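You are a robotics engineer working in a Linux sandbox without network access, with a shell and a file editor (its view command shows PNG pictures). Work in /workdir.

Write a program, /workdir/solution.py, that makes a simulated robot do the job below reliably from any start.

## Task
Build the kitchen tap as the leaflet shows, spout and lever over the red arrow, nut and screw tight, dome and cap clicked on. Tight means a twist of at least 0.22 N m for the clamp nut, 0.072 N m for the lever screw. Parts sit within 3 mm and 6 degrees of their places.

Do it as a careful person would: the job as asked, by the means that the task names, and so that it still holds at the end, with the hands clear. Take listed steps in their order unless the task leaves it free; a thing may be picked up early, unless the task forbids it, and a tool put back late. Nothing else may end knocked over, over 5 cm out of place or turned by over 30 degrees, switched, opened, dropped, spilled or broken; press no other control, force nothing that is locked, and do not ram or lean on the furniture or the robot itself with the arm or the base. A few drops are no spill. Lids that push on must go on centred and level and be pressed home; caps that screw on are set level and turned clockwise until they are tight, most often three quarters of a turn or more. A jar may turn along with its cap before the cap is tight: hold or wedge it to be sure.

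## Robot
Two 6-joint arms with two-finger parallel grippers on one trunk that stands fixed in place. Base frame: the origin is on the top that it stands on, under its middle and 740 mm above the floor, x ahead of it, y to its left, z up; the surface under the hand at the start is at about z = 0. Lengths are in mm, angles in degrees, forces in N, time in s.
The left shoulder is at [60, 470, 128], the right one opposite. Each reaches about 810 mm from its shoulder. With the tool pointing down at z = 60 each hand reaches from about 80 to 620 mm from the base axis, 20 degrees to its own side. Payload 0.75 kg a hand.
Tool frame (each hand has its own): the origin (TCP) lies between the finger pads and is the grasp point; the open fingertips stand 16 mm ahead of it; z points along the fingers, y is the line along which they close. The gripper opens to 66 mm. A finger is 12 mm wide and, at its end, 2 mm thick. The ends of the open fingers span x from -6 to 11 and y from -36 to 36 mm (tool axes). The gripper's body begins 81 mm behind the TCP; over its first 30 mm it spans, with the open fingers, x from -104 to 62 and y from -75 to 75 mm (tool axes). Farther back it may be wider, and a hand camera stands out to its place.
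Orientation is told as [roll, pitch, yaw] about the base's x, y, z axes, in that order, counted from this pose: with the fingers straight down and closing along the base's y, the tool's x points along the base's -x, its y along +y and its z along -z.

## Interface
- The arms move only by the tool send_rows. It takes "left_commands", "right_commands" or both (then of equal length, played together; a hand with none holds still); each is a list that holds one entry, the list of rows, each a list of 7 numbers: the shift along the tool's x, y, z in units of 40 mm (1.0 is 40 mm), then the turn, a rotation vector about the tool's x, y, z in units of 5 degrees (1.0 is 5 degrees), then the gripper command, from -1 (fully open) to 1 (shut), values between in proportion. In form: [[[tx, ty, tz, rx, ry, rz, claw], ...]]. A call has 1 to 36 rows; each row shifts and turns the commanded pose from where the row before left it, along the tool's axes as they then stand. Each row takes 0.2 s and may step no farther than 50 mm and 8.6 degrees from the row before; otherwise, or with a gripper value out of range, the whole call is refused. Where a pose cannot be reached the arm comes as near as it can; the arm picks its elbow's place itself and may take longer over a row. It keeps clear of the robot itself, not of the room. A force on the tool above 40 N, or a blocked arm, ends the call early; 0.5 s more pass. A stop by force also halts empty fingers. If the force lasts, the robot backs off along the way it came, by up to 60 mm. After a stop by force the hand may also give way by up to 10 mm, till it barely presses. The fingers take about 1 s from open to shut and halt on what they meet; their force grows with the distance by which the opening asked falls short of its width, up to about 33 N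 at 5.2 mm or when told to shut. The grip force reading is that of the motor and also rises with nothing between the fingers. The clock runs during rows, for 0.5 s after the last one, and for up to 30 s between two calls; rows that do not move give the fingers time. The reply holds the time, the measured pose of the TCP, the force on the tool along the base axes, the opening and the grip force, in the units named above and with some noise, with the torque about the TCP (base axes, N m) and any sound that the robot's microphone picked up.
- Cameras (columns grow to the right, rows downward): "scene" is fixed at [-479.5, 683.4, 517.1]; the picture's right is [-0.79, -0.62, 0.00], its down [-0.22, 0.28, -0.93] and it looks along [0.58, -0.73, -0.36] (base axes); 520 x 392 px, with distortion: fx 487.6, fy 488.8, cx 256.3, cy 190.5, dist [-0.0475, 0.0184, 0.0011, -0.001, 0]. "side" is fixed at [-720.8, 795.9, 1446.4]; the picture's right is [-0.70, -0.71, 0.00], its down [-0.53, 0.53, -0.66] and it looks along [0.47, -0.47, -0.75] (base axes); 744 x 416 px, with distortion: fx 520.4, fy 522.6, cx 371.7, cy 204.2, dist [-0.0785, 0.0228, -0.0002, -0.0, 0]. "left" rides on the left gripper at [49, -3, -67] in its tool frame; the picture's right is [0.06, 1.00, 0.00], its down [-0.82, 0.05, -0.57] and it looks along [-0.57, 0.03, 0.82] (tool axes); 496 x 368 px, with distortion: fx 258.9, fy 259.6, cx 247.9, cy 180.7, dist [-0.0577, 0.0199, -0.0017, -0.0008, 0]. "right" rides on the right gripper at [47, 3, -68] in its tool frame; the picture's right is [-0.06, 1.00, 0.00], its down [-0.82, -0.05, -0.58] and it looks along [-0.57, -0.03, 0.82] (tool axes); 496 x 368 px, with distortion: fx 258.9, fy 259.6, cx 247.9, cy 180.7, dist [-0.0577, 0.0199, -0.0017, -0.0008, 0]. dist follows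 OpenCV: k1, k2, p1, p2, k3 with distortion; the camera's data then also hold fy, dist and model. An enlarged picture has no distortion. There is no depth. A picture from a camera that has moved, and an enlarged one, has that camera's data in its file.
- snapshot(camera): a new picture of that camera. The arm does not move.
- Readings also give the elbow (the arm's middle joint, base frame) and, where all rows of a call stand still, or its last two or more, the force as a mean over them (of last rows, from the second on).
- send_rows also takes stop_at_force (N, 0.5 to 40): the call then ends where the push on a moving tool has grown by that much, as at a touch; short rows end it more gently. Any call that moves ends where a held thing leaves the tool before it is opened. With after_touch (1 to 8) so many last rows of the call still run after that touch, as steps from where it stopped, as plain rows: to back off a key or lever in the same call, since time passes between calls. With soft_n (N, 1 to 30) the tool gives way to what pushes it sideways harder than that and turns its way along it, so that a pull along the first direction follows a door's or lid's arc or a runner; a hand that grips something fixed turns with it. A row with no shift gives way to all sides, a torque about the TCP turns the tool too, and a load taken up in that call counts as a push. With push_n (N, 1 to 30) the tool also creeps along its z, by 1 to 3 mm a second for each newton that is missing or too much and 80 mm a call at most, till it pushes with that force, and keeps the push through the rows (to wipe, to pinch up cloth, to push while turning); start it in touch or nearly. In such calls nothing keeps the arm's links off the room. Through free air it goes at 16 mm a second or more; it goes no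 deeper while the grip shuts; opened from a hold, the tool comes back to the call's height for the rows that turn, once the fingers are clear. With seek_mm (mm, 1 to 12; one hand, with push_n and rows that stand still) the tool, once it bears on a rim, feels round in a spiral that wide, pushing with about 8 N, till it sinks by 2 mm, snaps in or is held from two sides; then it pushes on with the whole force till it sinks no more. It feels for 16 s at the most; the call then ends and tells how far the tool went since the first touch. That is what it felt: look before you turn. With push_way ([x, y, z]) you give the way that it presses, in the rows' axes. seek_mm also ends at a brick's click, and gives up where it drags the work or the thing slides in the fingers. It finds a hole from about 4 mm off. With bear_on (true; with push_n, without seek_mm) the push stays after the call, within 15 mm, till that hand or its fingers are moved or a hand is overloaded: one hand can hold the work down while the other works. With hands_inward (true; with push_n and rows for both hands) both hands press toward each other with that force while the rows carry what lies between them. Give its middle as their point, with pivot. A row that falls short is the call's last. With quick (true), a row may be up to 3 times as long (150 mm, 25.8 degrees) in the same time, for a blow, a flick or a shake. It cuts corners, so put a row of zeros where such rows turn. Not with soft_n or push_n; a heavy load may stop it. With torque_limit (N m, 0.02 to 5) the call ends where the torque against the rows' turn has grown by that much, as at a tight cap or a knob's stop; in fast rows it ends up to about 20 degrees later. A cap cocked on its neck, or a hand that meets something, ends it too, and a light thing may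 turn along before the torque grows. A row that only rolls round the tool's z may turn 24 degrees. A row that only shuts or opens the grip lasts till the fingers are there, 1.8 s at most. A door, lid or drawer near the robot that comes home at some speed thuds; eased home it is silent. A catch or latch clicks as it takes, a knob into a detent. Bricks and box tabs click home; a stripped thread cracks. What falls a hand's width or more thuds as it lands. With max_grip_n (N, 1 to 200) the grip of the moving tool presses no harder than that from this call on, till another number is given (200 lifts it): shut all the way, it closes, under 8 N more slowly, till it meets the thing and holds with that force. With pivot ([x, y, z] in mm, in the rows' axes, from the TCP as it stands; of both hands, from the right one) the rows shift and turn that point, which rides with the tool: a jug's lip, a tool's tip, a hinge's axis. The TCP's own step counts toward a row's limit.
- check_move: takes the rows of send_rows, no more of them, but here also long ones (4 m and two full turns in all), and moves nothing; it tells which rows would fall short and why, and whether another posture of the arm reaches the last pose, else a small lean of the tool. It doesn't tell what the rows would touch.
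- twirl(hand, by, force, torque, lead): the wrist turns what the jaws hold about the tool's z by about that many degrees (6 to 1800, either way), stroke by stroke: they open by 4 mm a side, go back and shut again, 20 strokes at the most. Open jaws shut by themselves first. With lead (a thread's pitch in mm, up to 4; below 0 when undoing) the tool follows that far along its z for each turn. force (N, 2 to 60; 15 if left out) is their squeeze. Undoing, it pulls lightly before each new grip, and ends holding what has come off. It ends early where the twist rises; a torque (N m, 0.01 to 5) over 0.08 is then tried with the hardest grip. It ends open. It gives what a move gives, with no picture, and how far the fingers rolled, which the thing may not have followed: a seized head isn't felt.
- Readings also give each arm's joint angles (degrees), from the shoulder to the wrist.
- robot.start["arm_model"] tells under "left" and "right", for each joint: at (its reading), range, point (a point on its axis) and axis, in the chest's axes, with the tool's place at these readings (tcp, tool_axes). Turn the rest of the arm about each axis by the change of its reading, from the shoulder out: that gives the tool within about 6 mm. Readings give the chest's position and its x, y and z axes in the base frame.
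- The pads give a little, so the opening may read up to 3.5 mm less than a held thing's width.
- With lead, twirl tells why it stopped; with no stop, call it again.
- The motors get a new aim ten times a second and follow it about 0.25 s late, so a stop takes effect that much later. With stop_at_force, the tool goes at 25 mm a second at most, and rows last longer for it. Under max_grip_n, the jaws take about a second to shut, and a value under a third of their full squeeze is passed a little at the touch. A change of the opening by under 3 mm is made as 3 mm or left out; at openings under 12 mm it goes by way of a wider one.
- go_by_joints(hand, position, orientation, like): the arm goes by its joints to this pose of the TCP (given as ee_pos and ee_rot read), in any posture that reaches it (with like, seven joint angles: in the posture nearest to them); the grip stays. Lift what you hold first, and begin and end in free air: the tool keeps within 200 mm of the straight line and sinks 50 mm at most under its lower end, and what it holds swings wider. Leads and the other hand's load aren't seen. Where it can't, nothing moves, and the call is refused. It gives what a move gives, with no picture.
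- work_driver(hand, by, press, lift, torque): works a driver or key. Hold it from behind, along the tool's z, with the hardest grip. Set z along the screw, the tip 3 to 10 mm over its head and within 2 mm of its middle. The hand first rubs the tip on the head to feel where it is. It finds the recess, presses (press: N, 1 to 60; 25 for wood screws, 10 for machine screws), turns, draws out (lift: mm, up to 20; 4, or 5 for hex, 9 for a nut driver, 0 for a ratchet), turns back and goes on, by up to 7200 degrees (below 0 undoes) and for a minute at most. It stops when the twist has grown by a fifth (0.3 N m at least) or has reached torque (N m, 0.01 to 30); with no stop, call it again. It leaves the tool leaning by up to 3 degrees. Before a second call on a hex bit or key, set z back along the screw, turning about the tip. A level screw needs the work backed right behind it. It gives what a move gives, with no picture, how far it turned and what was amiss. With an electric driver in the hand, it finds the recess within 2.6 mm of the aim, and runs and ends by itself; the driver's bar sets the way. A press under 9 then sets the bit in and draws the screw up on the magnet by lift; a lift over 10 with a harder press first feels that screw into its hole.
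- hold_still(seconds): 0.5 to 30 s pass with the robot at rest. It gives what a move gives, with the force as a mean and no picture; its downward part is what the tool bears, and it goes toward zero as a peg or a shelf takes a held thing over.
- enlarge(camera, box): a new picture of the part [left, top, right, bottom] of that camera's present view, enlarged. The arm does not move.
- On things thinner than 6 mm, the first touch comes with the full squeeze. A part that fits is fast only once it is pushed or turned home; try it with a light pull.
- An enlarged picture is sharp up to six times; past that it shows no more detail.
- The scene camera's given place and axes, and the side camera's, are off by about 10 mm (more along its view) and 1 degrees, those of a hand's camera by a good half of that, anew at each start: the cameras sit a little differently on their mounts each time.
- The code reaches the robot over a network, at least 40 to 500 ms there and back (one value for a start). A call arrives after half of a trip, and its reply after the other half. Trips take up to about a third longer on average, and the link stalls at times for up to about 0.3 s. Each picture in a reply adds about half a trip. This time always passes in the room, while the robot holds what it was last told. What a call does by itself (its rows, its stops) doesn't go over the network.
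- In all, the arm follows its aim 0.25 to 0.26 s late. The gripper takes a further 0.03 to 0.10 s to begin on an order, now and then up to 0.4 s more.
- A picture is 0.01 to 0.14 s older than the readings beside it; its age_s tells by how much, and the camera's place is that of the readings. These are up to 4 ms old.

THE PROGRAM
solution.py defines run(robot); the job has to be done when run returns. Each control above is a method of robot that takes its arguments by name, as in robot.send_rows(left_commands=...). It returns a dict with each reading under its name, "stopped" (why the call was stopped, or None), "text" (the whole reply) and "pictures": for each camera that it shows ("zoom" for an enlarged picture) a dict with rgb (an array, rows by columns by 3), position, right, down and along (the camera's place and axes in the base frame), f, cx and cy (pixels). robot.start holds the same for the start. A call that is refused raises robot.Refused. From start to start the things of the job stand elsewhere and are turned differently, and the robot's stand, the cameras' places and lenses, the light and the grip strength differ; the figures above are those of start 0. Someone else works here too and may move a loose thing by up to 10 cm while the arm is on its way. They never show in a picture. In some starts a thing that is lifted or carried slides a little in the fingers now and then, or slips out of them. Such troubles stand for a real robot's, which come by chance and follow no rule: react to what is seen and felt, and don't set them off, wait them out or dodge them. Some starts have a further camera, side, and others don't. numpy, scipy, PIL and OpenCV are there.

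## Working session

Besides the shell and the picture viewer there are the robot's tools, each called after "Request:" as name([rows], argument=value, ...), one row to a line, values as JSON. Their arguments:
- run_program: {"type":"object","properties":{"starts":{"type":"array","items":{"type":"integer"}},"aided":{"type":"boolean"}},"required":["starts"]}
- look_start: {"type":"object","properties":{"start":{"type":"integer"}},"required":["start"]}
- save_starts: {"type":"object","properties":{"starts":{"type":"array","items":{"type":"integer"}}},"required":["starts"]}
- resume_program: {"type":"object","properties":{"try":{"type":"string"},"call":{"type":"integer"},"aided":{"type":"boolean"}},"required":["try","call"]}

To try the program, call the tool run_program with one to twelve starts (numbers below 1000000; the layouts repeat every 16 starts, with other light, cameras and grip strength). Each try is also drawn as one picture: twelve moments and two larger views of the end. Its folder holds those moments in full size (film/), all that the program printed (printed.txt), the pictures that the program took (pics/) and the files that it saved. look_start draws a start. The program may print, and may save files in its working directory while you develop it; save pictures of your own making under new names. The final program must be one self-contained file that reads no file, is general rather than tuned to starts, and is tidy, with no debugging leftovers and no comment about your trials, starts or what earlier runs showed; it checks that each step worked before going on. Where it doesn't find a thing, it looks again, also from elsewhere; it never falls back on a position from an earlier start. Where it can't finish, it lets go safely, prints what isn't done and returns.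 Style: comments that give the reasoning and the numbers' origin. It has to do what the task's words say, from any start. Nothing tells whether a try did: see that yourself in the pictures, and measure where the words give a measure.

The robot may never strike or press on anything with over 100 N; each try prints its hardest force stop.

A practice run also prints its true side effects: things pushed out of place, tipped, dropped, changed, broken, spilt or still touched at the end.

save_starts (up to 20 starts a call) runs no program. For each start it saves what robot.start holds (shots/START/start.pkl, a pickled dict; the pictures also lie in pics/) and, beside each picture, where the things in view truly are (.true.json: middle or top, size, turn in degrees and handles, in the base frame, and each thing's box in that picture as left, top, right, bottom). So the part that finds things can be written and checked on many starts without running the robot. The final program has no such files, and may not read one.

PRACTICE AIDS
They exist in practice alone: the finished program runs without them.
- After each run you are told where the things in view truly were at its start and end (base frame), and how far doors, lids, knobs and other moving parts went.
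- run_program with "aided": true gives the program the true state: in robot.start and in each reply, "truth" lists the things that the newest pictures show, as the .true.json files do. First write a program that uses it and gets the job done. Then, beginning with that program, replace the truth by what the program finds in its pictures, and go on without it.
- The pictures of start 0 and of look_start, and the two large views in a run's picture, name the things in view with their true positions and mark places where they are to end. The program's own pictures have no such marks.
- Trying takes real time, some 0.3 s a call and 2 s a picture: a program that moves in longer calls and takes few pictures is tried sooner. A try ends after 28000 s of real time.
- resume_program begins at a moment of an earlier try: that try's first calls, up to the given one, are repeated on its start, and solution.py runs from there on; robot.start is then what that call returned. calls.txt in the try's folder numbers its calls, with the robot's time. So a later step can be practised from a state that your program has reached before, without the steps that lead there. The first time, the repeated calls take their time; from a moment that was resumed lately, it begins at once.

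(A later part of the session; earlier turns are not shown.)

Request:
run_program(starts=[0,1,2,3,5,7,12,13], aided=true)

```text
start 0: the program ran to its end; ended at 1347 s after 1053 calls; force stops 0; side effects: none; picture: runs/077_start0/film.png
truly, at the start (base frame, mm): base ring middle [141.0, 1.0, 5.0], turned -170.0 degrees; tap spout middle [290.0, 313.0, 43.0], turned -90.0 degrees; slip ring middle [165.0, 322.0, 15.0], turned -89.0 degrees; tap cartridge middle [228.0, -172.0, 33.0], turned -131.0 degrees; tap lever middle [315.0, -24.0, 7.0], turned -67.0 degrees; clamp nut middle [339.0, 98.0, 7.0], turned 77.0 degrees; dome cover middle [39.0, -275.0, 12.0], turned 120.0 degrees; lever screw middle [152.0, 98.0, 4.0], turned -6.0 degrees; lever cap middle [241.0, -255.0, 5.0], turned 145.0 degrees; cross screwdriver middle [359.0, -184.0, 106.0], turned 92.0 degrees; leaflet middle [508.0, 70.0, 133.0], turned -84.0 degrees
truly, at the end (base frame, mm): base ring middle [229.0, 61.0, 55.0], turned -104.0 degrees; tap spout middle [229.0, 143.0, 101.0], turned -89.0 degrees; slip ring middle [230.0, 60.0, 109.0], turned -60.0 degrees; tap cartridge middle [230.0, 59.0, 124.0], turned -90.0 degrees; tap lever middle [230.0, 94.0, 153.0], turned -89.0 degrees; clamp nut middle [230.0, 60.0, 122.0], turned 18.0 degrees; dome cover middle [230.0, 60.0, 124.0], turned 77.0 degrees; lever cap middle [230.0, 60.0, 167.0], turned 161.0 degrees; cross screwdriver middle [359.0, -184.0, 106.0], turned 92.0 degrees
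On the way: the spout has turned (1x); test: let go of the slip ring (1x); test: let go of the dome (1x); test: let go of the cap (1x)
The tap is built; the clamp nut bore 0.357 N m and the screw bore 0.109 N m.

start 1: the program ran to its end; ended at 2638 s after 2108 calls; force stops 0; side effects: none; picture: runs/077_start1/film.png
truly, at the start (base frame, mm): base ring middle [449.0, 60.0, 5.0], turned -21.0 degrees; tap spout middle [414.0, 252.0, 28.0], turned 42.0 degrees; slip ring middle [265.0, 320.0, 15.0], turned -90.0 degrees; tap cartridge middle [244.0, -265.0, 33.0], turned 59.0 degrees; tap lever middle [430.0, -74.0, 7.0], turned 36.0 degrees; clamp nut middle [355.0, -299.0, 7.0], turned -101.0 degrees; dome cover middle [86.0, -201.0, 12.0], turned 132.0 degrees; lever screw middle [198.0, -181.0, 3.0], turned -96.0 degrees; lever cap middle [319.0, -86.0, 5.0], turned -43.0 degrees; cross screwdriver middle [459.0, -184.0, 106.0], turned 92.0 degrees; leaflet middle [651.0, 108.0, 133.0], turned -91.0 degrees
truly, at the end (base frame, mm): base ring middle [330.0, 60.0, 55.0], turned -109.0 degrees; tap spout middle [331.0, 144.0, 101.0], turned -91.0 degrees; slip ring middle [330.0, 60.0, 109.0], turned -18.0 degrees; tap cartridge middle [330.0, 58.0, 124.0], turned -91.0 degrees; tap lever middle [330.0, 94.0, 153.0], turned -91.0 degrees; clamp nut middle [330.0, 60.0, 122.0], turned -134.0 degrees; dome cover middle [330.0, 60.0, 124.0], turned -171.0 degrees; lever cap middle [332.0, 52.0, 170.0], turned -57.0 degrees; cross screwdriver middle [459.0, -184.0, 106.0], turned 92.0 degrees
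On the way: test: let go of the base ring (1x); test: let go of the slip ring (1x); test: let go of the cartridge (1x); the cartridge has turned (1x); test: let go of the clamp nut (1x); test: let go of the dome (1x); test: let go of the cap (1x); the cap is not where it was (8x); the cap is nowhere to be seen (2x)
Not done: the cap is not where it was; the cap is not fitted

start 2: the program ran to its end; ended at 4148 s after 3427 calls; force stops 0; side effects: none; picture: runs/077_start2/film.png
truly, at the start (base frame, mm): base ring middle [159.0, 105.0, 5.0], turned 6.0 degrees; tap spout middle [444.0, 126.0, 28.0], turned -96.0 degrees; slip ring middle [265.0, 320.0, 15.0], turned -90.0 degrees; tap cartridge middle [409.0, -65.0, 33.0], turned 70.0 degrees; tap lever middle [295.0, -122.0, 7.0], turned 66.0 degrees; clamp nut middle [383.0, -225.0, 7.0], turned 61.0 degrees; dome cover middle [211.0, -181.0, 12.0], turned -175.0 degrees; lever screw middle [300.0, 176.0, 4.0], turned 25.0 degrees; lever cap middle [455.0, -282.0, 5.0], turned 128.0 degrees; cross screwdriver middle [459.0, -185.0, 106.0], turned 92.0 degrees; leaflet middle [625.0, 129.0, 133.0], turned -84.0 degrees
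truly, at the end (base frame, mm): base ring middle [330.0, 60.0, 55.0], turned 122.0 degrees; tap spout middle [331.0, 144.0, 101.0], turned -91.0 degrees; slip ring middle [511.0, 11.0, 3.0], turned 166.0 degrees; tap cartridge middle [330.0, 58.0, 124.0], turned -89.0 degrees; tap lever middle [329.0, 93.0, 151.0], turned -89.0 degrees; clamp nut middle [330.0, 60.0, 122.0], turned -105.0 degrees; dome cover middle [330.0, 60.0, 124.0], turned 61.0 degrees; lever screw middle [327.0, 77.0, 163.0], turned -33.0 degrees; lever cap middle [455.0, -282.0, 5.0], turned 128.0 degrees; cross screwdriver middle [459.0, -185.0, 106.0], turned 92.0 degrees
On the way: test: let go of the base ring (1x); the spout has turned (1x); test: let go of the slip ring (1x); test: let go of the cartridge (1x); test: let go of the clamp nut (1x); test: let go of the dome (1x); test: let go of the lever (1x); the fingers slid off the screw (4x); the screw is not between the fingers (1x); the screw is not on the tap (1x); the screw is nowhere to be seen (7x); the screw is not where it was (2x)
Not done: the screw is nowhere to be seen; the screw is not fitted; the cap is not fitted

start 3: the program ran to its end; ended at 2128 s after 1754 calls; force stops 0; side effects: none; picture: runs/077_start3/film.png
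truly, at the start (base frame, mm): base ring middle [215.0, -122.0, 5.0], turned -74.0 degrees; tap spout middle [373.0, 119.0, 28.0], turned 158.0 degrees; slip ring middle [215.0, 270.0, 15.0], turned -90.0 degrees; tap cartridge middle [496.0, -186.0, 33.0], turned -130.0 degrees; tap lever middle [361.0, -100.0, 7.0], turned -176.0 degrees; clamp nut middle [261.0, -264.0, 7.0], turned -49.0 degrees; dome cover middle [159.0, -267.0, 12.0], turned 29.0 degrees; lever screw middle [459.0, -76.0, 3.0], turned -22.0 degrees; lever cap middle [173.0, -32.0, 5.0], turned -104.0 degrees; cross screwdriver middle [409.0, -235.0, 106.0], turned 92.0 degrees; leaflet middle [606.0, 102.0, 133.0], turned -91.0 degrees
truly, at the end (base frame, mm): base ring middle [280.0, 11.0, 55.0], turned 131.0 degrees; tap spout middle [279.0, 94.0, 101.0], turned -89.0 degrees; slip ring middle [280.0, 11.0, 109.0], turned -136.0 degrees; tap cartridge middle [280.0, 8.0, 124.0], turned -92.0 degrees; tap lever middle [281.0, 44.0, 153.0], turned -92.0 degrees; clamp nut middle [280.0, 10.0, 122.0], turned 16.0 degrees; dome cover middle [280.0, 10.0, 124.0], turned -88.0 degrees; lever screw middle [280.0, 10.0, 157.0], turned 140.0 degrees; lever cap middle [280.0, 10.0, 167.0], turned -69.0 degrees; cross screwdriver middle [409.0, -235.0, 106.0], turned 92.0 degrees
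On the way: test: let go of the slip ring (1x); test: let go of the clamp nut (1x); test: let go of the dome (1x); test: let go of the cap (1x); the right arm was stopped on its way: out of reach (7x)
The tap is built; the clamp nut bore 0.392 N m and the screw bore 0.105 N m.

start 5: the program ran to its end; ended at 3378 s after 3177 calls; force stops 0; side effects: none; picture: runs/077_start5/film.png
truly, at the start (base frame, mm): base ring middle [145.0, 248.0, 5.0], turned -130.0 degrees; tap spout middle [409.0, 275.0, 43.0], turned -77.0 degrees; slip ring middle [265.0, 270.0, 15.0], turned -90.0 degrees; tap cartridge middle [255.0, -250.0, 33.0], turned -59.0 degrees; tap lever middle [383.0, -240.0, 7.0], turned 83.0 degrees; clamp nut middle [446.0, -4.0, 7.0], turned 159.0 degrees; dome cover middle [195.0, -57.0, 12.0], turned 98.0 degrees; lever cap middle [204.0, -339.0, 5.0], turned -2.0 degrees; cross screwdriver middle [459.0, -234.0, 106.0], turned 92.0 degrees; leaflet middle [638.0, 114.0, 133.0], turned -97.0 degrees
truly, at the end (base frame, mm): base ring middle [330.0, 10.0, 55.0], turned -174.0 degrees; tap spout middle [330.0, 94.0, 101.0], turned -90.0 degrees; slip ring middle [330.0, 11.0, 109.0], turned 57.0 degrees; tap cartridge middle [330.0, 9.0, 124.0], turned -91.0 degrees; tap lever middle [330.0, 44.0, 153.0], turned -91.0 degrees; clamp nut middle [330.0, 10.0, 122.0], turned -103.0 degrees; dome cover middle [330.0, 10.0, 124.0], turned 60.0 degrees; lever cap middle [325.0, 25.0, 168.0], turned -106.0 degrees; cross screwdriver middle [459.0, -234.0, 106.0], turned 92.0 degrees
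On the way: test: let go of the base ring (1x); the spout is not where it was (1x); test: let go of the slip ring (1x); the fingers slid off the screw (3x); test: let go of the cap (1x); the cap is not where it was (5x); the cap is nowhere to be seen (5x)
Not done: the cap is not where it was; the cap is not fitted

start 7: the program ran to its end; ended at 2141 s after 1884 calls; force stops 0; side effects: none; picture: runs/077_start7/film.png
truly, at the start (base frame, mm): base ring middle [422.0, 100.0, 5.0], turned 107.0 degrees; tap spout middle [340.0, 263.0, 43.0], turned -90.0 degrees; slip ring middle [215.0, 270.0, 15.0], turned -90.0 degrees; tap cartridge middle [117.0, -25.0, 33.0], turned -177.0 degrees; tap lever middle [497.0, -147.0, 7.0], turned 73.0 degrees; clamp nut middle [276.0, -249.0, 7.0], turned 71.0 degrees; dome cover middle [145.0, -238.0, 12.0], turned -166.0 degrees; lever screw middle [429.0, -336.0, 3.0], turned 94.0 degrees; lever cap middle [399.0, -21.0, 5.0], turned 118.0 degrees; cross screwdriver middle [409.0, -235.0, 106.0], turned 92.0 degrees; leaflet middle [588.0, 155.0, 133.0], turned -86.0 degrees
truly, at the end (base frame, mm): base ring middle [280.0, 10.0, 55.0], turned -130.0 degrees; tap spout middle [279.0, 94.0, 101.0], turned -89.0 degrees; slip ring middle [280.0, 11.0, 109.0], turned -44.0 degrees; tap cartridge middle [280.0, 8.0, 124.0], turned -91.0 degrees; tap lever middle [277.0, 43.0, 153.0], turned -86.0 degrees; dome cover middle [280.0, 10.0, 124.0], turned -87.0 degrees; lever cap middle [283.0, 15.0, 170.0], turned -61.0 degrees; cross screwdriver middle [409.0, -235.0, 106.0], turned 92.0 degrees
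On the way: the cartridge is not between the fingers (1x); the fingers do not get down round the lever (1x); test: let go of the cap (1x); the cap is not where it was (8x); the cap is nowhere to be seen (2x)
Not done: the cap is not where it was; the cap is not fitted

start 12: the program ran to its end; ended at 2494 s after 1926 calls; force stops 0; side effects: none; picture: runs/077_start12/film.png
truly, at the start (base frame, mm): base ring middle [155.0, 192.0, 5.0], turned 0.0 degrees; tap spout middle [340.0, 263.0, 43.0], turned -90.0 degrees; slip ring middle [215.0, 270.0, 15.0], turned -90.0 degrees; tap cartridge middle [426.0, 117.0, 33.0], turned 22.0 degrees; tap lever middle [397.0, -16.0, 7.0], turned 29.0 degrees; clamp nut middle [366.0, -356.0, 7.0], turned -152.0 degrees; dome cover middle [217.0, -118.0, 12.0], turned 3.0 degrees; lever screw middle [195.0, -7.0, 3.0], turned 70.0 degrees; lever cap middle [345.0, -255.0, 5.0], turned -147.0 degrees; cross screwdriver middle [409.0, -234.0, 106.0], turned 92.0 degrees; leaflet middle [596.0, 130.0, 133.0], turned -83.0 degrees
truly, at the end (base frame, mm): base ring middle [280.0, 10.0, 55.0], turned 121.0 degrees; tap spout middle [280.0, 94.0, 101.0], turned -90.0 degrees; slip ring middle [280.0, 11.0, 109.0], turned -64.0 degrees; tap cartridge middle [280.0, 9.0, 124.0], turned -94.0 degrees; tap lever middle [280.0, 44.0, 153.0], turned -90.0 degrees; clamp nut middle [280.0, 10.0, 122.0], turned -14.0 degrees; dome cover middle [280.0, 10.0, 124.0], turned 84.0 degrees; lever cap middle [280.0, 10.0, 167.0], turned 52.0 degrees; cross screwdriver middle [409.0, -234.0, 106.0], turned 92.0 degrees
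On the way: the spout has turned (1x); test: let go of the slip ring (1x); test: let go of the cartridge (1x); test: let go of the dome (1x); test: let go of the lever (1x); the lever cannot be taken in the way that it has to go on (2x); the fingers slid off the screw (1x); test: let go of the cap (1x)
The tap is built; the clamp nut bore 0.388 N m and the screw bore 0.109 N m.

start 13: the program ran to its end; ended at 3074 s after 2153 calls; force stops 0; side effects: none; picture: runs/077_start13/film.png
truly, at the start (base frame, mm): base ring middle [297.0, 250.0, 5.0], turned 124.0 degrees; tap spout middle [400.0, 134.0, 28.0], turned 97.0 degrees; slip ring middle [215.0, 270.0, 15.0], turned -90.0 degrees; tap cartridge middle [483.0, -234.0, 33.0], turned 167.0 degrees; tap lever middle [298.0, -121.0, 9.0], turned 133.0 degrees; clamp nut middle [513.0, -104.0, 7.0], turned -47.0 degrees; dome cover middle [168.0, -186.0, 12.0], turned 150.0 degrees; lever screw middle [190.0, 36.0, 3.0], turned -28.0 degrees; lever cap middle [224.0, -369.0, 5.0], turned -132.0 degrees; cross screwdriver middle [409.0, -235.0, 106.0], turned 92.0 degrees; leaflet middle [580.0, 179.0, 133.0], turned -97.0 degrees
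truly, at the end (base frame, mm): base ring middle [281.0, 10.0, 55.0], turned -102.0 degrees; tap spout middle [280.0, 94.0, 101.0], turned -90.0 degrees; slip ring middle [280.0, 10.0, 109.0], turned -75.0 degrees; tap cartridge middle [280.0, 9.0, 124.0], turned -93.0 degrees; tap lever middle [279.0, 43.0, 153.0], turned -88.0 degrees; clamp nut middle [280.0, 10.0, 122.0], turned 16.0 degrees; dome cover middle [280.0, 10.0, 124.0], turned 45.0 degrees; lever cap middle [278.0, 16.0, 170.0], turned -122.0 degrees; cross screwdriver middle [409.0, -235.0, 106.0], turned 92.0 degrees; leaflet middle [580.0, 179.0, 133.0], turned -97.0 degrees
On the way: the slip ring slipped out of the fingers (1x); the cartridge is not in the fingers (1x); test: let go of the cap (1x); the cap is not where it was (8x); the cap is nowhere to be seen (2x)
Not done: the cap is not where it was; the cap is not fitted
```

```bash
cd /workdir; for r in runs/077_*; do echo "== $r"; grep -aE "DROP|ASKEW|RESULT|!! (put_on|locate)|CRASH" $r/trace.txt | grep -aE "slip ring|cap|cartridge" | cut -c1-190 | head -12; done
```

```text
== runs/077_start0
 386.7  DROP slip ring from [ -0.5  -1.1 155.9] ([230.0, 60.0, 109.0], 120.0, 2, [106.0, 113.0]) #292
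 405.5   ASKEW [125, 127, 129] slip ring Fit([231.   59.5 106.9] h88.5 l6.0 s0.59 n215) true ([230.0, 60.0, 109.0], 120.0, 2, [106.0, 113.0])
 418.3  RESULT slip ring [-0.3  0.1 -0.8] h-0.0 l1.7 ([230.0, 60.0, 109.0], 120.0, 2, [106.0, 113.0]) 
 520.8  RESULT cartridge [-0.1 -0.5 -0.3] h1.3 l0.4 ([230.0, 58.0, 124.0], 91.0, 0, [91.0, 157.0]) 
1284.9  DROP cap from [ -0.8  -1.3 180.6] ([230.0, 60.0, 169.0], -19.0, 0, [163.0, 174.0]) #1016
1308.4   ASKEW [196, 198, 200] cap Fit([231.3  59.7 162.3] h89.9 l0.9 s0.84 n141) true ([230.0, 60.0, 169.0], -19.0, 0, [163.0, 174.0])
1316.9  RESULT cap [-0.1  0.2  0.8] h-0.0 l0.4 ([230.0, 60.0, 169.0], -19.0, 0, [163.0, 174.0]) 
1336.7  RESULT cap [-0.  -0.3 -0.6] h-0.0 l0.2 ([230.0, 60.0, 167.0], -19.0, 0, [162.0, 173.0]) snap
== runs/077_start1
 417.6  DROP slip ring from [  0.5   1.1 153.1] ([330.0, 62.0, 120.0], 136.0, 24, [104.0, 137.0]) #287
 439.2   ASKEW [128, 130, 132] slip ring Fit([332.   62.1 117.1] h91.5 l23.3 s0.72 n266) true ([330.0, 62.0, 120.0], 136.0, 24, [104.0, 137.0])
 489.1  RESULT slip ring [ 0.4  0.2 -1. ] h0.0 l2.2 ([330.0, 60.0, 109.0], 162.0, 2, [106.0, 113.0]) 
 558.0  DROP cartridge from [ -2.1   0.6 152.6] ([339.0, 56.0, 150.0], 72.0, 23, [113.0, 188.0]) #382
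 580.3   ASKEW [145, 147, 149] cartridge Fit([330.8  62.3 120.1] h87.6 l22.5 s0.70 n402) true ([339.0, 56.0, 150.0], 72.0, 23, [113.0, 188.0])
 700.7  RESULT cartridge [ 0.1 -0.6 -0.3] h1.2 l0.2 ([330.0, 58.0, 124.0], 91.0, 0, [91.0, 157.0]) 
1816.1  DROP cap from [  0.7   2.1 201.5] ([332.0, 52.0, 170.0], 123.0, 14, [161.0, 178.0]) #1372
1832.6   ASKEW [251, 253, 255] cap Fit([334.3  54.  163.7] h92.3 l15.0 s0.91 n155) true ([332.0, 52.0, 170.0], 123.0, 14, [161.0, 178.0])
== runs/077_start12
 363.1  DROP slip ring from [ -2.2   0.5 143.7] ([279.0, 11.0, 120.0], -30.0, 22, [108.0, 133.0]) #283
 381.4   ASKEW [121, 123, 125] slip ring Fit([278.8   9.  117.3] h94.3 l21.2 s0.71 n263) true ([279.0, 11.0, 120.0], -30.0, 22, [108.0, 133.0])
 437.7  RESULT slip ring [ 0.5  0.3 -0.9] h-0.0 l1.7 ([280.0, 11.0, 109.0], 115.0, 2, [106.0, 113.0]) 
 460.9  DROP cartridge from [  0.1  -0.2 157. ] ([444.0, 165.0, 18.0], -2.0, 90, [-5.0, 41.0]) #348
 483.5   ASKEW [135, 137, 139] cartridge Fit([282.9   6.3 108.9] h89.6 l14.6 s0.28 n160) true ([444.0, 165.0, 18.0], -2.0, 90, [-5.0, 41.0])
 702.4  RESULT cartridge [ 0.1 -0.8 -0.1] h-2.1 l0.4 ([280.0, 9.0, 124.0], 90.0, 0, [91.0, 157.0]) 
2206.2  DROP cap from [ -4.3   5.3 207.5] ([125.0, 17.0, 5.0], -6.0, 180, [0.0, 11.0]) #1725
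2217.4   ASKEW [336, 338, 340] cap Fit([282.8   0.9 150.1] h92.3 l9.6 s0.37 n64) true ([125.0, 17.0, 5.0], -6.0, 180, [0.0, 11.0])
2426.8  RESULT cap [ 0.2  0.3 -0.4] h0.0 l0.3 ([280.0, 10.0, 167.0], -125.0, 0, [162.0, 173.0]) snap
== runs/077_start13
 527.9  RESULT slip ring [ 0.2 -1.2 -0.9] h-0.1 l3.0 ([281.0, 10.0, 109.0], 105.0, 2, [106.0, 113.0]) 
 713.1  RESULT cartridge [-0.8  1.1 -0.3] h0.1 l0.3 ([280.0, 9.0, 124.0], 88.0, 0, [91.0, 157.0]) 
1743.4  DROP cap from [ -1.5   4.  186.1] ([278.0, 16.0, 170.0], 58.0, 15, [161.0, 179.0]) #1188
1762.3   ASKEW [213, 215, 217] cap Fit([279.5  16.1 163.8] h90.8 l12.7 s0.87 n147) true ([278.0, 16.0, 170.0], 58.0, 15, [161.0, 179.0])
== runs/077_start2
 483.9  DROP slip ring from [  2.3   2.2 153.8] ([511.0, 11.0, 3.0], -14.0, 180, [0.0, 5.0]) #356
 504.5   ASKEW [144, 146, 148] slip ring Fit([329.4  62.6 108.5] h89.4 l17.6 s0.47 n171) true ([511.0, 11.0, 3.0], -14.0, 180, [0.0, 5.0])
 525.3  RESULT slip ring [-0.  -0.2 -2.2] h0.0 l0.4 ([511.0, 11.0, 3.0], -14.0, 180, [0.0, 5.0]) 
 596.6  DROP cartridge from [ -0.4   1.2 137. ] ([331.0, 57.0, 155.0], 125.0, 18, [116.0, 195.0]) #423
 614.4   ASKEW [160, 162, 164] cartridge Fit([331.1  62.1 119.3] h113.1 l20.1 s0.76 n412) true ([323.0, 54.0, 150.0], 120.0, 20, [113.0, 187.0])
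 688.5  RESULT cartridge [-0.1 -0.8 -0.2] h-1.1 l0.3 ([330.0, 58.0, 124.0], 92.0, 0, [91.0, 157.0]) 
== runs/077_start3
 394.2  DROP slip ring from [ -1.8  -1.5 143.4] ([279.0, 9.0, 120.0], -48.0, 25, [105.0, 136.0]) #298
 415.9   ASKEW [121, 123, 125] slip ring Fit([280.3   9.3 117.9] h89.1 l24.5 s0.72 n268) true ([279.0, 9.0, 120.0], -48.0, 25, [105.0, 136.0])
 469.0  RESULT slip ring [ 0.4 -0.2 -0.7] h-0.0 l1.7 ([280.0, 10.0, 109.0], 45.0, 2, [106.0, 113.0]) 
 565.9  RESULT cartridge [-0.1 -0.8 -0.1] h0.7 l0.4 ([280.0, 8.0, 124.0], 91.0, 0, [91.0, 157.0]) 
1689.7  DROP cap from [ -1.2  -1.7 203.9] ([177.0, -408.0, 5.0], 173.0, 180, [0.0, 11.0]) #1397
1700.9   ASKEW [223, 225, 227] cap Fit([285.4   2.2 151.8] h89.8 l14.5 s0.33 n56) true ([177.0, -408.0, 5.0], 173.0, 180, [0.0, 11.0])
2118.6  RESULT cap [-0.1 -0.5 -0.3] h-0.0 l0.3 ([280.0, 10.0, 167.0], 111.0, 0, [162.0, 173.0]) snap
== runs/077_start5
 484.5  DROP slip ring from [  3.1  -0.4 140.5] ([331.0, 10.0, 120.0], -35.0, 17, [107.0, 133.0]) #355
 498.8   ASKEW [147, 149, 151] slip ring Fit([330.7  13.9 116.7] h90.8 l16.5 s0.69 n257) true ([331.0, 10.0, 120.0], -35.0, 17, [107.0, 133.0])
 552.6  RESULT slip ring [-0.   0.5 -1.3] h-0.0 l1.8 ([329.0, 10.0, 109.0], -123.0, 2, [106.0, 113.0]) 
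 655.1  RESULT cartridge [-0.4 -0.8 -0.1] h1.9 l0.4 ([330.0, 8.0, 124.0], 94.0, 0, [91.0, 157.0]) 
1898.7  DROP cap from [ -2.9   7.6 216.8] ([325.0, 25.0, 168.0], 74.0, 16, [159.0, 177.0]) #1652
1908.9   ASKEW [225, 227, 229] cap Fit([325.8  27.2 162. ] h90.8 l16.7 s0.85 n143) true ([325.0, 25.0, 168.0], 74.0, 16, [159.0, 177.0])
== runs/077_start7
 398.5  RESULT slip ring [ 0.4  0.  -0.9] h0.0 l2.0 ([280.0, 10.0, 109.0], 136.0, 2, [106.0, 113.0]) 
 502.6  RESULT cartridge [ 0.2 -0.7 -0.1] h1.2 l0.0 ([280.0, 9.0, 124.0], 91.0, 0, [91.0, 157.0]) 
1348.3  DROP cap from [  4.2   3.1 196.6] ([283.0, 15.0, 170.0], 119.0, 13, [161.0, 178.0]) #1128
1363.8   ASKEW [182, 184, 186] cap Fit([283.8  18.1 163.5] h91.4 l11.3 s0.89 n150) true ([283.0, 15.0, 170.0], 119.0, 13, [161.0, 178.0])
```

```bash
cd /workdir && cat dev/s.sh; awk '/===== screw/{f=1} f' runs/077_start2/trace.txt | grep -av "^ *[0-9.]* *\. " | cut -c1-200 | head -150
```

```text
#!/bin/bash
# s.sh RUN from-regex to-regex [full]: section of the trace
awk -v a="$2" -v b="$3" 'p==0 && $0~a {p=1} p==1 {print} p==1 && $0~b && !($0~a) {exit}' runs/$1/trace.txt | { if [ -z "$4" ]; then grep -v '^ *[0-9.]* *\. \['; else cat; fi; } | sed 's/  */ /g; s/\[ /[/g; s/ \]/]/g; s/\.0\([],)]\)/\1/g; s/\. / /g; s/\.\]/]/g; s/(the readings are from after the stop)//; s/the commanded pose is now the measured one//' | cut -c1-${W:-140}
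1226.6  ===== screw ([199.0, 14.0, 3.0], -144.0, 80, [-4.0, 11.0]) #868
1226.6  locate(screw) #868
1226.6  locate -> True
1226.6  locate(screw) #868
1226.6  locate -> True
1226.6  take(left,screw,[-8.8 -1.9 11.2] h-168.0 l133.0) #868
1230.9   relook(left,screw) #869
1230.9    BEST v227 screw Fit([199.1  10.    4. ] h-86.6 l80.0 s1.00 n41) mark [198.9  14.9   3.1] true ([199.0, 14.0, 3.0], -144.0, 80, [-4.0, 11.0]) [('scre', 1.0)]
1235.9   settle True 4 [-0.2 -0.5  1.2] [0.  0.  0.1]
1243.4   sink 4.0 n 9 miss [-0.4  0.3 -0.6] [ 0.1  0.  -0.2] F [-2.  3.  8.]
1245.0   grip [0.] 200 w 8.0 F [-3.  2.  8.] tip [194.5   8.    1.1]
1246.6   fit v228 screw Fit([195.7  13.1  37.5] h-91.3 l80.7 s0.53 n33)
1246.6   hold change [ 2.3  0.5  0.  -0.9  1.5 -1.4] w 8.0 true ([195.0, 17.0, 37.0], -17.0, 80, [30.0, 45.0])
1246.6  put_on(screw) #886
1256.5   fit v229 screw Fit([328.7  61.4 191. ] h30.2 l0.3 s0.59 n35)
1256.5   hold change [-0.4 -0.3  0.   0.  -0.1 -0. ] w 8.0 true ([330.0, 61.0, 186.0], 80.0, 10, [177.0, 196.0])
1258.2   settle True 1 [-0.  -0.1  0.8] [-0.3 -0.   0. ]
1258.2   fit v230 screw Fit([329.6  61.5 184. ] h30.2 l0.2 s0.52 n32)
1258.2   hold change [-0.3 -0.   0.   0.1 -0.2  0. ] w 8.0 true ([331.0, 61.0, 180.0], 79.0, 10, [170.0, 190.0])
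1258.2   fit v231 lever Fit([328.5  59.7 144. ] h90.9 l3.7 s0.78 n77)
1275.2   >> send_rows stopped in row 1 (left hand): the held thing left the tool; the commanded pose is now the measured one
1275.2   sink 152.5 n 19 miss [-0.1 -0.2  0.5] [-0.4  0.  -0.1] F [ 0. -4.  0.]
1275.2   sink 153.2 n 0 miss [-0.1 -0.2  1.2] [-0.4  0.  -0.1] F [ 0. -4.  0.]
1277.7   sink 146.2 n 3 miss [-2.3 -0.9 -5.2] [-0.3  0.9 -0.3] F [ 2. -8. 10.]
1277.7   pic 232 ([335.0, 65.0, 165.0], 107.0, 76, [157.0, 173.0])
1277.7   let_go(left,20) #915
1281.4    grip [24.6] 200 w 25.1 F [ 1. -3.  1.] tip [334.   61.4 168.8]
1282.8  tighten(screw) #918
1282.8   straddle(screw,[329.1  62.5 180.3] h-69.5 l180.0) #918
1290.3    settle True 3 [-0.2 -1.  -0.5] [-0.1 -0.2 -0.2]
1293.5    sink 170.5 n 4 miss [-0.3  0.4  0.1] [-0.1 -0.2 -0.1] F [ 2. -2.  2.]
1300.2    poise 164.5 n 8 miss [ 0.1  0.2 -0.5] [-0.2 -0.2  0. ] F [ 6. -8.  3.]
1300.2   pic 233 ([327.0, 77.0, 163.0], 147.0, 92, [157.0, 169.0])
1302.2   grip [0.] 25 w 0.0 F [ 3. -4.  0.] tip [329.   62.3 165.1]
1303.8   grip [24.6] 200 w 25.1 F [ 3. -3. -0.] tip [329.   62.3 165.1]
1305.8   straddle(screw,[329.1  62.5 180.3] h-69.5 l180.0) #939
1310.1    settle True 3 [ 0.3 -0.3 -1.5] [0.1 0.  0. ]
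1314.2    sink 170.5 n 5 miss [-0.1  0.1  1.9] [-0.2 -0.1  0. ] F [ 1. -2.  3.]
1320.0    poise 164.5 n 7 miss [ 0.2 -0.2  0.5] [-0.5 -0.2  0.1] F [ 6. -9.  2.]
1320.0   pic 234 ([327.0, 77.0, 163.0], 147.0, 92, [157.0, 169.0])
1322.0   grip [0.] 25 w 0.0 F [ 3. -5.  0.] tip [328.9  62.7 164. ]
1323.6   grip [24.6] 200 w 25.1 F [ 3. -4. -0.] tip [328.9  62.7 164. ]
1325.4   straddle(screw,[329.1  62.5 180.3] h-69.5 l180.0) #960
1332.4    settle False 6 [-0.5  0.6 -0.8] [-0.1 -0.   0.1]
1335.6    sink 170.5 n 4 miss [-0.2  0.7  0.6] [-0.3 -0.1  0.1] F [ 2. -3.  2.]
1342.3    poise 164.5 n 8 miss [ 0.1  0.3 -0.5] [-0.4 -0.3 -0.3] F [ 6. -9.  3.]
1342.3   pic 235 ([327.0, 77.0, 163.0], 147.0, 92, [157.0, 169.0])
1344.5   grip [0.] 25 w 0.0 F [ 5. -7.  1.] tip [329.1  62.4 164.9]
1346.1   grip [24.6] 200 w 25.1 F [ 4. -6.  1.] tip [329.1  62.4 164.9]
1347.9   straddle(screw,[329.1  62.5 180.3] h-69.5 l180.0) #984
1353.0    settle True 4 [-0.2  0.2 -1.7] [ 0.1 -0.1  0.1]
1357.1    sink 170.5 n 5 miss [-0.4 -0.   0.3] [-0.1 -0.2  0.1] F [ 1. -1.  3.]
1363.0    poise 164.5 n 7 miss [-0.5 -0.5 -0.7] [-0.4 -0.   0.1] F [ 6. -8.  3.]
1363.0   pic 236 ([327.0, 77.0, 163.0], 147.0, 92, [157.0, 169.0])
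1365.0   grip [0.] 25 w 0.0 F [ 3. -5.  0.] tip [328.7  62.5 165.3]
1366.6   grip [24.6] 200 w 25.1 F [ 2. -3. -1.] tip [328.5  62.3 165.3]
1368.4   straddle(screw,[329.1  62.5 180.3] h-69.5 l180.0) #1006
1372.7    settle True 3 [ 0.3 -0.8 -0.7] [ 0.1 -0.1  0.1]
1376.7    sink 170.5 n 5 miss [-0.3  0.3  1.1] [ 0.  -0.  -0.3] F [ 1. -2.  2.]
1383.4    poise 164.5 n 8 miss [-0.2  0.1 -0.7] [-0.1 -0.  -0.2] F [ 6. -8.  2.]
1383.4   pic 237 ([327.0, 77.0, 163.0], 147.0, 92, [157.0, 169.0])
1385.4   grip [0.] 25 w 0.0 F [ 3. -5.  0.] tip [329.3  62.4 165.2]
1385.4   !! tighten the screw is not between the fingers
1385.4  recover() #1025
1387.6   grip [10.] 200 w 9.9 F [ 3. -4.  1.] tip [329.3  62.4 165.2]
1389.8  ===== screw ([327.0, 77.0, 163.0], 147.0, 92, [157.0, 169.0]) #1028
1389.8  locate(screw) #1028
1389.8  locate -> True
1389.8  find_straight(screw) #1028
1389.8   feel_screw() #1028
1400.2    settle True 4 [-0.4  0.   1. ] [-0.1 -0.1  0.2]
1414.9    sink 162.1 n 18 miss [-0.   0.1  0.1] [-0.5 -0.2  0. ] F [-1.  1.  2.]
1417.9  RESULT screw none ([327.0, 77.0, 163.0], 147.0, 92, [157.0, 169.0])
1417.9  recover() #1053
1417.9  ===== screw ([327.0, 77.0, 163.0], 147.0, 92, [157.0, 169.0]) #1053
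1417.9  seek_on_tap(screw) #1053
1417.9   find_straight(screw) #1053
1417.9    feel_screw() #1053
1424.0     settle True 4 [-0.1 -0.3 -0.9] [ 0.1 -0.  -0.1]
1438.2     sink 162.1 n 17 miss [-0.2 -0.1  0.2] [-0.6 -0.2 -0.1] F [ 2. -2.  3.]
1441.2  locate(screw) #1077
1447.2   grip [66.]  w 66.1 F [-2.  2. -2.] tip [331.6  71.6 291.6]
1447.2   search(.,.,.,(0,50.00)) #1084
1447.2    inspect([488.  28.   0.],screw) #1084
1451.1     BEST v243 screw Fit([490.6  23.4   4.2] h89.1 l80.0 s0.38 n16) mark [490.6  18.4   3.3] true ([327.0, 77.0, 163.0], 147.0, 92, [157.0, 169.0]) [('scre', 0.38), ('cap', 0.19)]
1452.9     BEST v244 screw Fit([489.5  23.    4.2] h96.2 l80.0 s0.31 n10) mark [490.1  18.1   3.4] true ([327.0, 77.0, 163.0], 147.0, 92, [157.0, 169.0]) [('scre', 0.31), ('cap', 0.22)]
1452.9    inspect([503.  38.   0.],screw) #1088
1454.9     BEST v245 screw Fit([507.6  37.6   4.2] h17.4 l80.0 s0.41 n24) mark [502.9  36.1   3.3] true ([327.0, 77.0, 163.0], 147.0, 92, [157.0, 169.0]) [('scre', 0.41), ('cap', 0.21)]
1456.6     BEST v246 screw Fit([505.2  36.7   4.2] h21.1 l80.0 s0.42 n24) mark [500.6  34.9   3.3] true ([327.0, 77.0, 163.0], 147.0, 92, [157.0, 169.0]) [('scre', 0.42), ('cap', 0.28)]
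1456.6    inspect([515.  39.   0.],screw) #1092
1458.5     BEST v247 screw Fit([503.8  36.9   4.2] h-175.5 l80.0 s0.38 n33) mark [508.7  37.3   3.3] true ([327.0, 77.0, 163.0], 147.0, 92, [157.0, 169.0]) [('scre', 0.38), ('cap', 0.22)]
1460.2     BEST v248 screw Fit([500.9  35.1   4.2] h-156.8 l80.1 s0.40 n24) mark [505.4  37.    3.4] true ([327.0, 77.0, 163.0], 147.0, 92, [157.0, 169.0]) [('scre', 0.4), ('cap', 0.28)]
1460.2    inspect([395.   5.   0.],screw) #1096
1472.5     BEST v249 screw Fit([382.1  -4.7   4.2] h-89.5 l80.0 s0.44 n21) mark [382.1   0.2   3.4] true ([327.0, 77.0, 163.0], 147.0, 92, [157.0, 169.0]) [('scre', 0.44), ('cap', 0.16)]
1487.4     grip [66.]  w 65.7 F [-5. -6. -1.] tip [396.6   7.9 114. ]
1487.4     BEST v250 screw Fit([387.3  -5.8   4.2] h-85.7 l80.0 s0.36 n15) mark [386.9  -0.9   3.3] true ([327.0, 77.0, 163.0], 147.0, 92, [157.0, 169.0]) [('scre', 0.36), ('cap', 0.15)]
1512.8   search(.,.,.,(0,50.00)) #1132
1512.8    inspect([ 516. -298.    0.],screw) #1132
1518.6     BEST v271 screw Fit([ 520.  -305.4    4.2] h165.2 l80.0 s0.01 n0) mark [ 524.7 -306.7    3.3] true ([327.0, 77.0, 163.0], 147.0, 92, [157.0, 169.0]) [('cap', 0.09), ('scre', 0.01)]
1520.3     BEST v272 screw Fit([ 511.3 -304.4    4.2] h45.1 l80.0 s0.01 n1) mark [ 507.8 -307.9    3.3] true ([327.0, 77.0, 163.0], 147.0, 92, [157.0, 169.0]) [('cap', 0.02), ('scre', 0.01)]
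1520.3    inspect([ 384. -108.    0.],screw) #1136
1532.5     BEST v273 screw Fit([ 384.6 -104.2    4.2] h89.2 l80.0 s0.41 n23) mark [ 384.6 -109.2    3.3] true ([327.0, 77.0, 163.0], 147.0, 92, [157.0, 169.0]) [('scre', 0.41), ('cap', 0.31)]
1534.0     BEST v274 screw Fit([ 385.2 -104.2    4.2] h93.2 l80.0 s0.42 n25) mark [ 385.4 -109.2    3.4] true ([327.0, 77.0, 163.0], 147.0, 92, [157.0, 169.0]) [('scre', 0.42), ('cap', 0.35)]
1534.0    inspect([ 504. -192.    0.],screw) #1141
1537.5     BEST v275 screw Fit([ 507.6 -200.5    4.2] h-14.4 l80.0 s0.01 n7) mark [ 502.9 -199.3    3.3] true ([327.0, 77.0, 163.0], 147.0, 92, [157.0, 169.0]) [('cap', 0.12), ('scre', 0.01)]
1539.3     BEST v276 screw Fit([ 487.5 -193.9    4.3] h164.2 l80.0 s0.03 n16) mark [ 492.3 -195.3    3.4] true ([327.0, 77.0, 163.0], 147.0, 92, [157.0, 169.0]) [('cap', 0.19), ('scre', 0.03)]
1539.3    inspect([ 468. -311.    0.],screw) #1145
1544.0     BEST v277 screw Fit([ 454.2 -314.5    4.2] h-145.0 l80.0 s0.01 n3) mark [ 458.2 -311.7    3.3] true ([327.0, 77.0, 163.0], 147.0, 92, [157.0, 169.0]) [('cap', 0.13), ('scre', 0.01)]
1545.7     BEST v278 screw Fit([ 464.  -308.1    4.2] h-15.2 l80.0 s0.01 n1) mark [ 459.2 -306.8    3.3] true ([327.0, 77.0, 163.0], 147.0, 92, [157.0, 169.0]) [('cap', 0.15), ('scre', 0.01)]
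1572.5   search(.,.,.,(0,50.00)) #1177
1572.5    inspect([ 461. -164.    0.],screw) #1177
1576.5     BEST v299 screw Fit([ 461.5 -156.9    4.2] h7.5 l80.0 s0.23 n6) mark [ 456.6 -157.6    3.3] true ([327.0, 77.0, 163.0], 147.0, 92, [157.0, 169.0]) [('cap', 0.25), ('scre', 0.23)]
1578.9     BEST v300 screw Fit([ 446.6 -170.4    4.2] h179.6 l80.0 s0.15 n5) mark [ 451.6 -170.4    3.3] true ([327.0, 77.0, 163.0], 147.0, 92, [157.0, 169.0]) [('cap', 0.16), ('scre', 0.15)]
1578.9    inspect([278. 332.   0.],screw) #1181
1587.1     BEST v301 screw Fit([278.5 347.7   4.2] h95.0 l80.1 s0.44 n21) mark [278.9 342.8   3.3] true ([327.0, 77.0, 163.0], 147.0, 92, [157.0, 169.0]) [('scre', 0.44), ('cap', 0.17)]
1588.6     BEST v302 screw Fit([278.2 347.5   4.1] h92.4 l80.0 s0.44 n22) mark [278.4 342.6   3.2] true ([327.0, 77.0, 163.0], 147.0, 92, [157.0, 169.0]) [('scre', 0.44), ('cap', 0.13)]
1588.6    inspect([278. 346.   0.],screw) #1187
1590.2     BEST v303 screw Fit([277.8 349.2   4.2] h0.2 l80.0 s0.53 n29) mark [272.8 349.2   3.3] true ([327.0, 77.0, 163.0], 147.0, 92, [157.0, 169.0]) [('scre', 0.53), ('cap', 0.24)]
1591.8     BEST v304 screw Fit([276.5 350.3   4.1] h-1.0 l80.0 s0.55 n33) mark [271.6 350.4   3.2] true ([327.0, 77.0, 163.0], 147.0, 92, [157.0, 169.0]) [('scre', 0.55), ('cap', 0.15)]
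1591.8    inspect([ 500. -308.    0.],screw) #1191
1598.3     BEST v305 screw Fit([ 505.  -309.6    4.2] h35.0 l80.0 s0.01 n0) mark [ 501.  -312.5    3.3] true ([327.0, 77.0, 163.0], 147.0, 92, [157.0, 169.0]) [('cap', 0.03), ('scre', 0.01)]
1599.8     BEST v306 screw Fit([ 497.2 -312.9    4.2] h-0.1 l80.0 s0.01 n1) mark [ 492.3 -312.9    3.3] true ([327.0, 77.0, 163.0], 147.0, 92, [157.0, 169.0]) [('cap', 0.04), ('scre', 0.01)]
1641.2   search(.,.,.,(0,50.00)) #1261
1641.2    inspect([ 507. -170.    0.],screw) #1261
1645.3     BEST v357 screw Fit([ 510.4 -169.3    4.2] h90.2 l80.0 s0.02 n11) mark [ 510.4 -174.3    3.3] true ([327.0, 77.0, 163.0], 147.0, 92, [157.0, 169.0]) [('cap', 0.21), ('scre', 0.02)]
1647.7     BEST v358 screw Fit([ 510.8 -171.2    4.2] h104.8 l80.0 s0.02 n8) mark [ 512.1 -176.     3.3] true ([327.0, 77.0, 163.0], 147.0, 92, [157.0, 169.0]) [('cap', 0.21), ('scre', 0.02)]
1647.7    inspect([277. 296.   0.],screw) #1265
1658.3     BEST v359 screw Fit([275.1 294.    4.2] h2.0 l80.0 s0.49 n25) mark [270.2 293.8   3.3] true ([327.0, 77.0, 163.0], 147.0, 92, [157.0, 169.0]) [('scre', 0.49), ('cap', 0.3)]
1661.4     BEST v360 screw Fit([275.3 293.7   4.1] h-0.1 l80.1 s0.52 n38) mark [270.3 293.7   3.2] true ([327.0, 77.0, 163.0], 147.0, 92, [157.0, 169.0]) [('scre', 0.52), ('cap', 0.18)]
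1661.4    inspect([251. 349.   0.],screw) #1271
1664.0     BEST v361 screw Fit([252.7 350.4   4.2] h178.3 l80.1 s0.51 n27) mark [257.6 350.2   3.3] true ([327.0, 77.0, 163.0], 147.0, 92, [157.0, 169.0]) [('scre', 0.51), ('cap', 0.23)]
1666.1     BEST v362 screw Fit([252.7 350.4   4.2] h-176.5 l80.0 s0.35 n13) mark [257.6 350.7   3.3] true ([327.0, 77.0, 163.0], 147.0, 92, [157.0, 169.0]) [('scre', 0.35), ('cap', 0.24)]
1666.1    inspect([248. 321.   0.],screw) #1275
1667.8     BEST v363 screw Fit([247.2 328.2   4.2] h95.1 l80.0 s0.27 n6) mark [247.7 323.3   3.3] true ([327.0, 77.0, 163.0], 147.0, 92, [157.0, 169.0]) [('scre', 0.27), ('cap', 0.21)]
1669.9     BEST v364 screw Fit([251.4 304.6   4.3] h-81.6 l80.0 s0.30 n9) mark [250.7 309.5   3.4] true ([327.0, 77.0, 163.0], 147.0, 92, [157.0, 169.0]) [('scre', 0.3), ('cap', 0.11)]
1704.5   search(.,.,.,(0,50.00)) #1341
1704.5    inspect([ 577. -196.    0.],screw) #1341
1714.9     BEST v415 screw Fit([ 583.8 -191.7    4.2] h-105.0 l80.0 s0.01 n1) mark [ 585.1 -187.     3.3] true ([327.0, 77.0, 163.0], 147.0, 92, [157.0, 169.0]) [('cap', 0.07), ('scre', 0.01)]
1716.4     BEST v416 screw Fit([ 575.7 -197.9    4.2] h125.0 l80.0 s0.01 n0) mark [ 578.5 -201.9    3.3] true ([327.0, 77.0, 163.0], 147.0, 92, [157.0, 169.0]) [('cap', 0.13), ('scre', 0.01)]
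1716.4    inspect([320.  15.  50.],screw) #1345
1724.6     BEST v417 screw Fit([320.   33.3  54.2] h72.5 l80.1 s0.04 n13) mark [318.5  28.6  53.3] true ([327.0, 77.0, 163.0], 147.0, 92, [157.0, 169.0]) [('cap', 0.19), ('scre', 0.04)]
1726.3     BEST v418 screw Fit([325.1  22.8  54.2] h34.7 l80.0 s0.07 n2) mark [321.   20.   53.3] true ([327.0, 77.0, 163.0], 147.0, 92, [157.0, 169.0]) [('cap', 0.15), ('scre', 0.07)]
1726.3    inspect([ 357. -106.    0.],screw) #1351
1737.2     BEST v419 screw Fit([ 359.1 -104.3    4.2] h-175.1 l80.0 s0.40 n24) mark [ 364.  -103.9    3.3] true ([327.0, 77.0, 163.0], 147.0, 92, [157.0, 169.0]) [('scre', 0.4), ('cap', 0.23)]
1738.7     BEST v420 screw Fit([ 359.  -103.7    4.2] h-171.2 l80.0 s0.36 n25) mark [ 363.8 -102.9    3.3] true ([327.0, 77.0, 163.0], 147.0, 92, [157.0, 169.0]) [('scre', 0.36), ('cap', 0.18)]
1738.7    inspect([ 647. -169.    0.],screw) #1357
1752.0     BEST v421 screw Fit([ 656.1 -169.9    4.2] h8.9 l80.0 s0.02 n2) mark [ 651.2 -170.6    3.3] true ([327.0, 77.0, 163.0], 147.0, 92, [157.0, 169.0]) [('cap', 0.14), ('scre', 0.02)]
1753.9     BEST v422 screw Fit([ 652.5 -155.1    4.2] h49.3 l80.0 s0.02 n5) mark [ 649.3 -158.9    3.3] true ([327.0, 77.0, 163.0], 147.0, 92, [157.0, 169.0]) [('cap', 0.11), ('scre', 0.02)]
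1763.8   BEST v424 screw Fit([305.6 121.6   4.4] h-93.6 l80.1 s0.55 n13) mark [305.9 126.5   3.5] true ([327.0, 77.0, 163.0], 147.0, 92, [157.0, 169.0]) [('scre', 0.55), ('cap', 0.14)]
1763.8   BEST v425 screw Fit([273.2 132.4   4.1] h83.9 l80.0 s0.24 n4) mark [272.6 127.5   3.3] true ([327.0, 77.0, 163.0], 147.0, 92, [157.0, 169.0]) [('scre', 0.24), ('cap', 0.19)]
```

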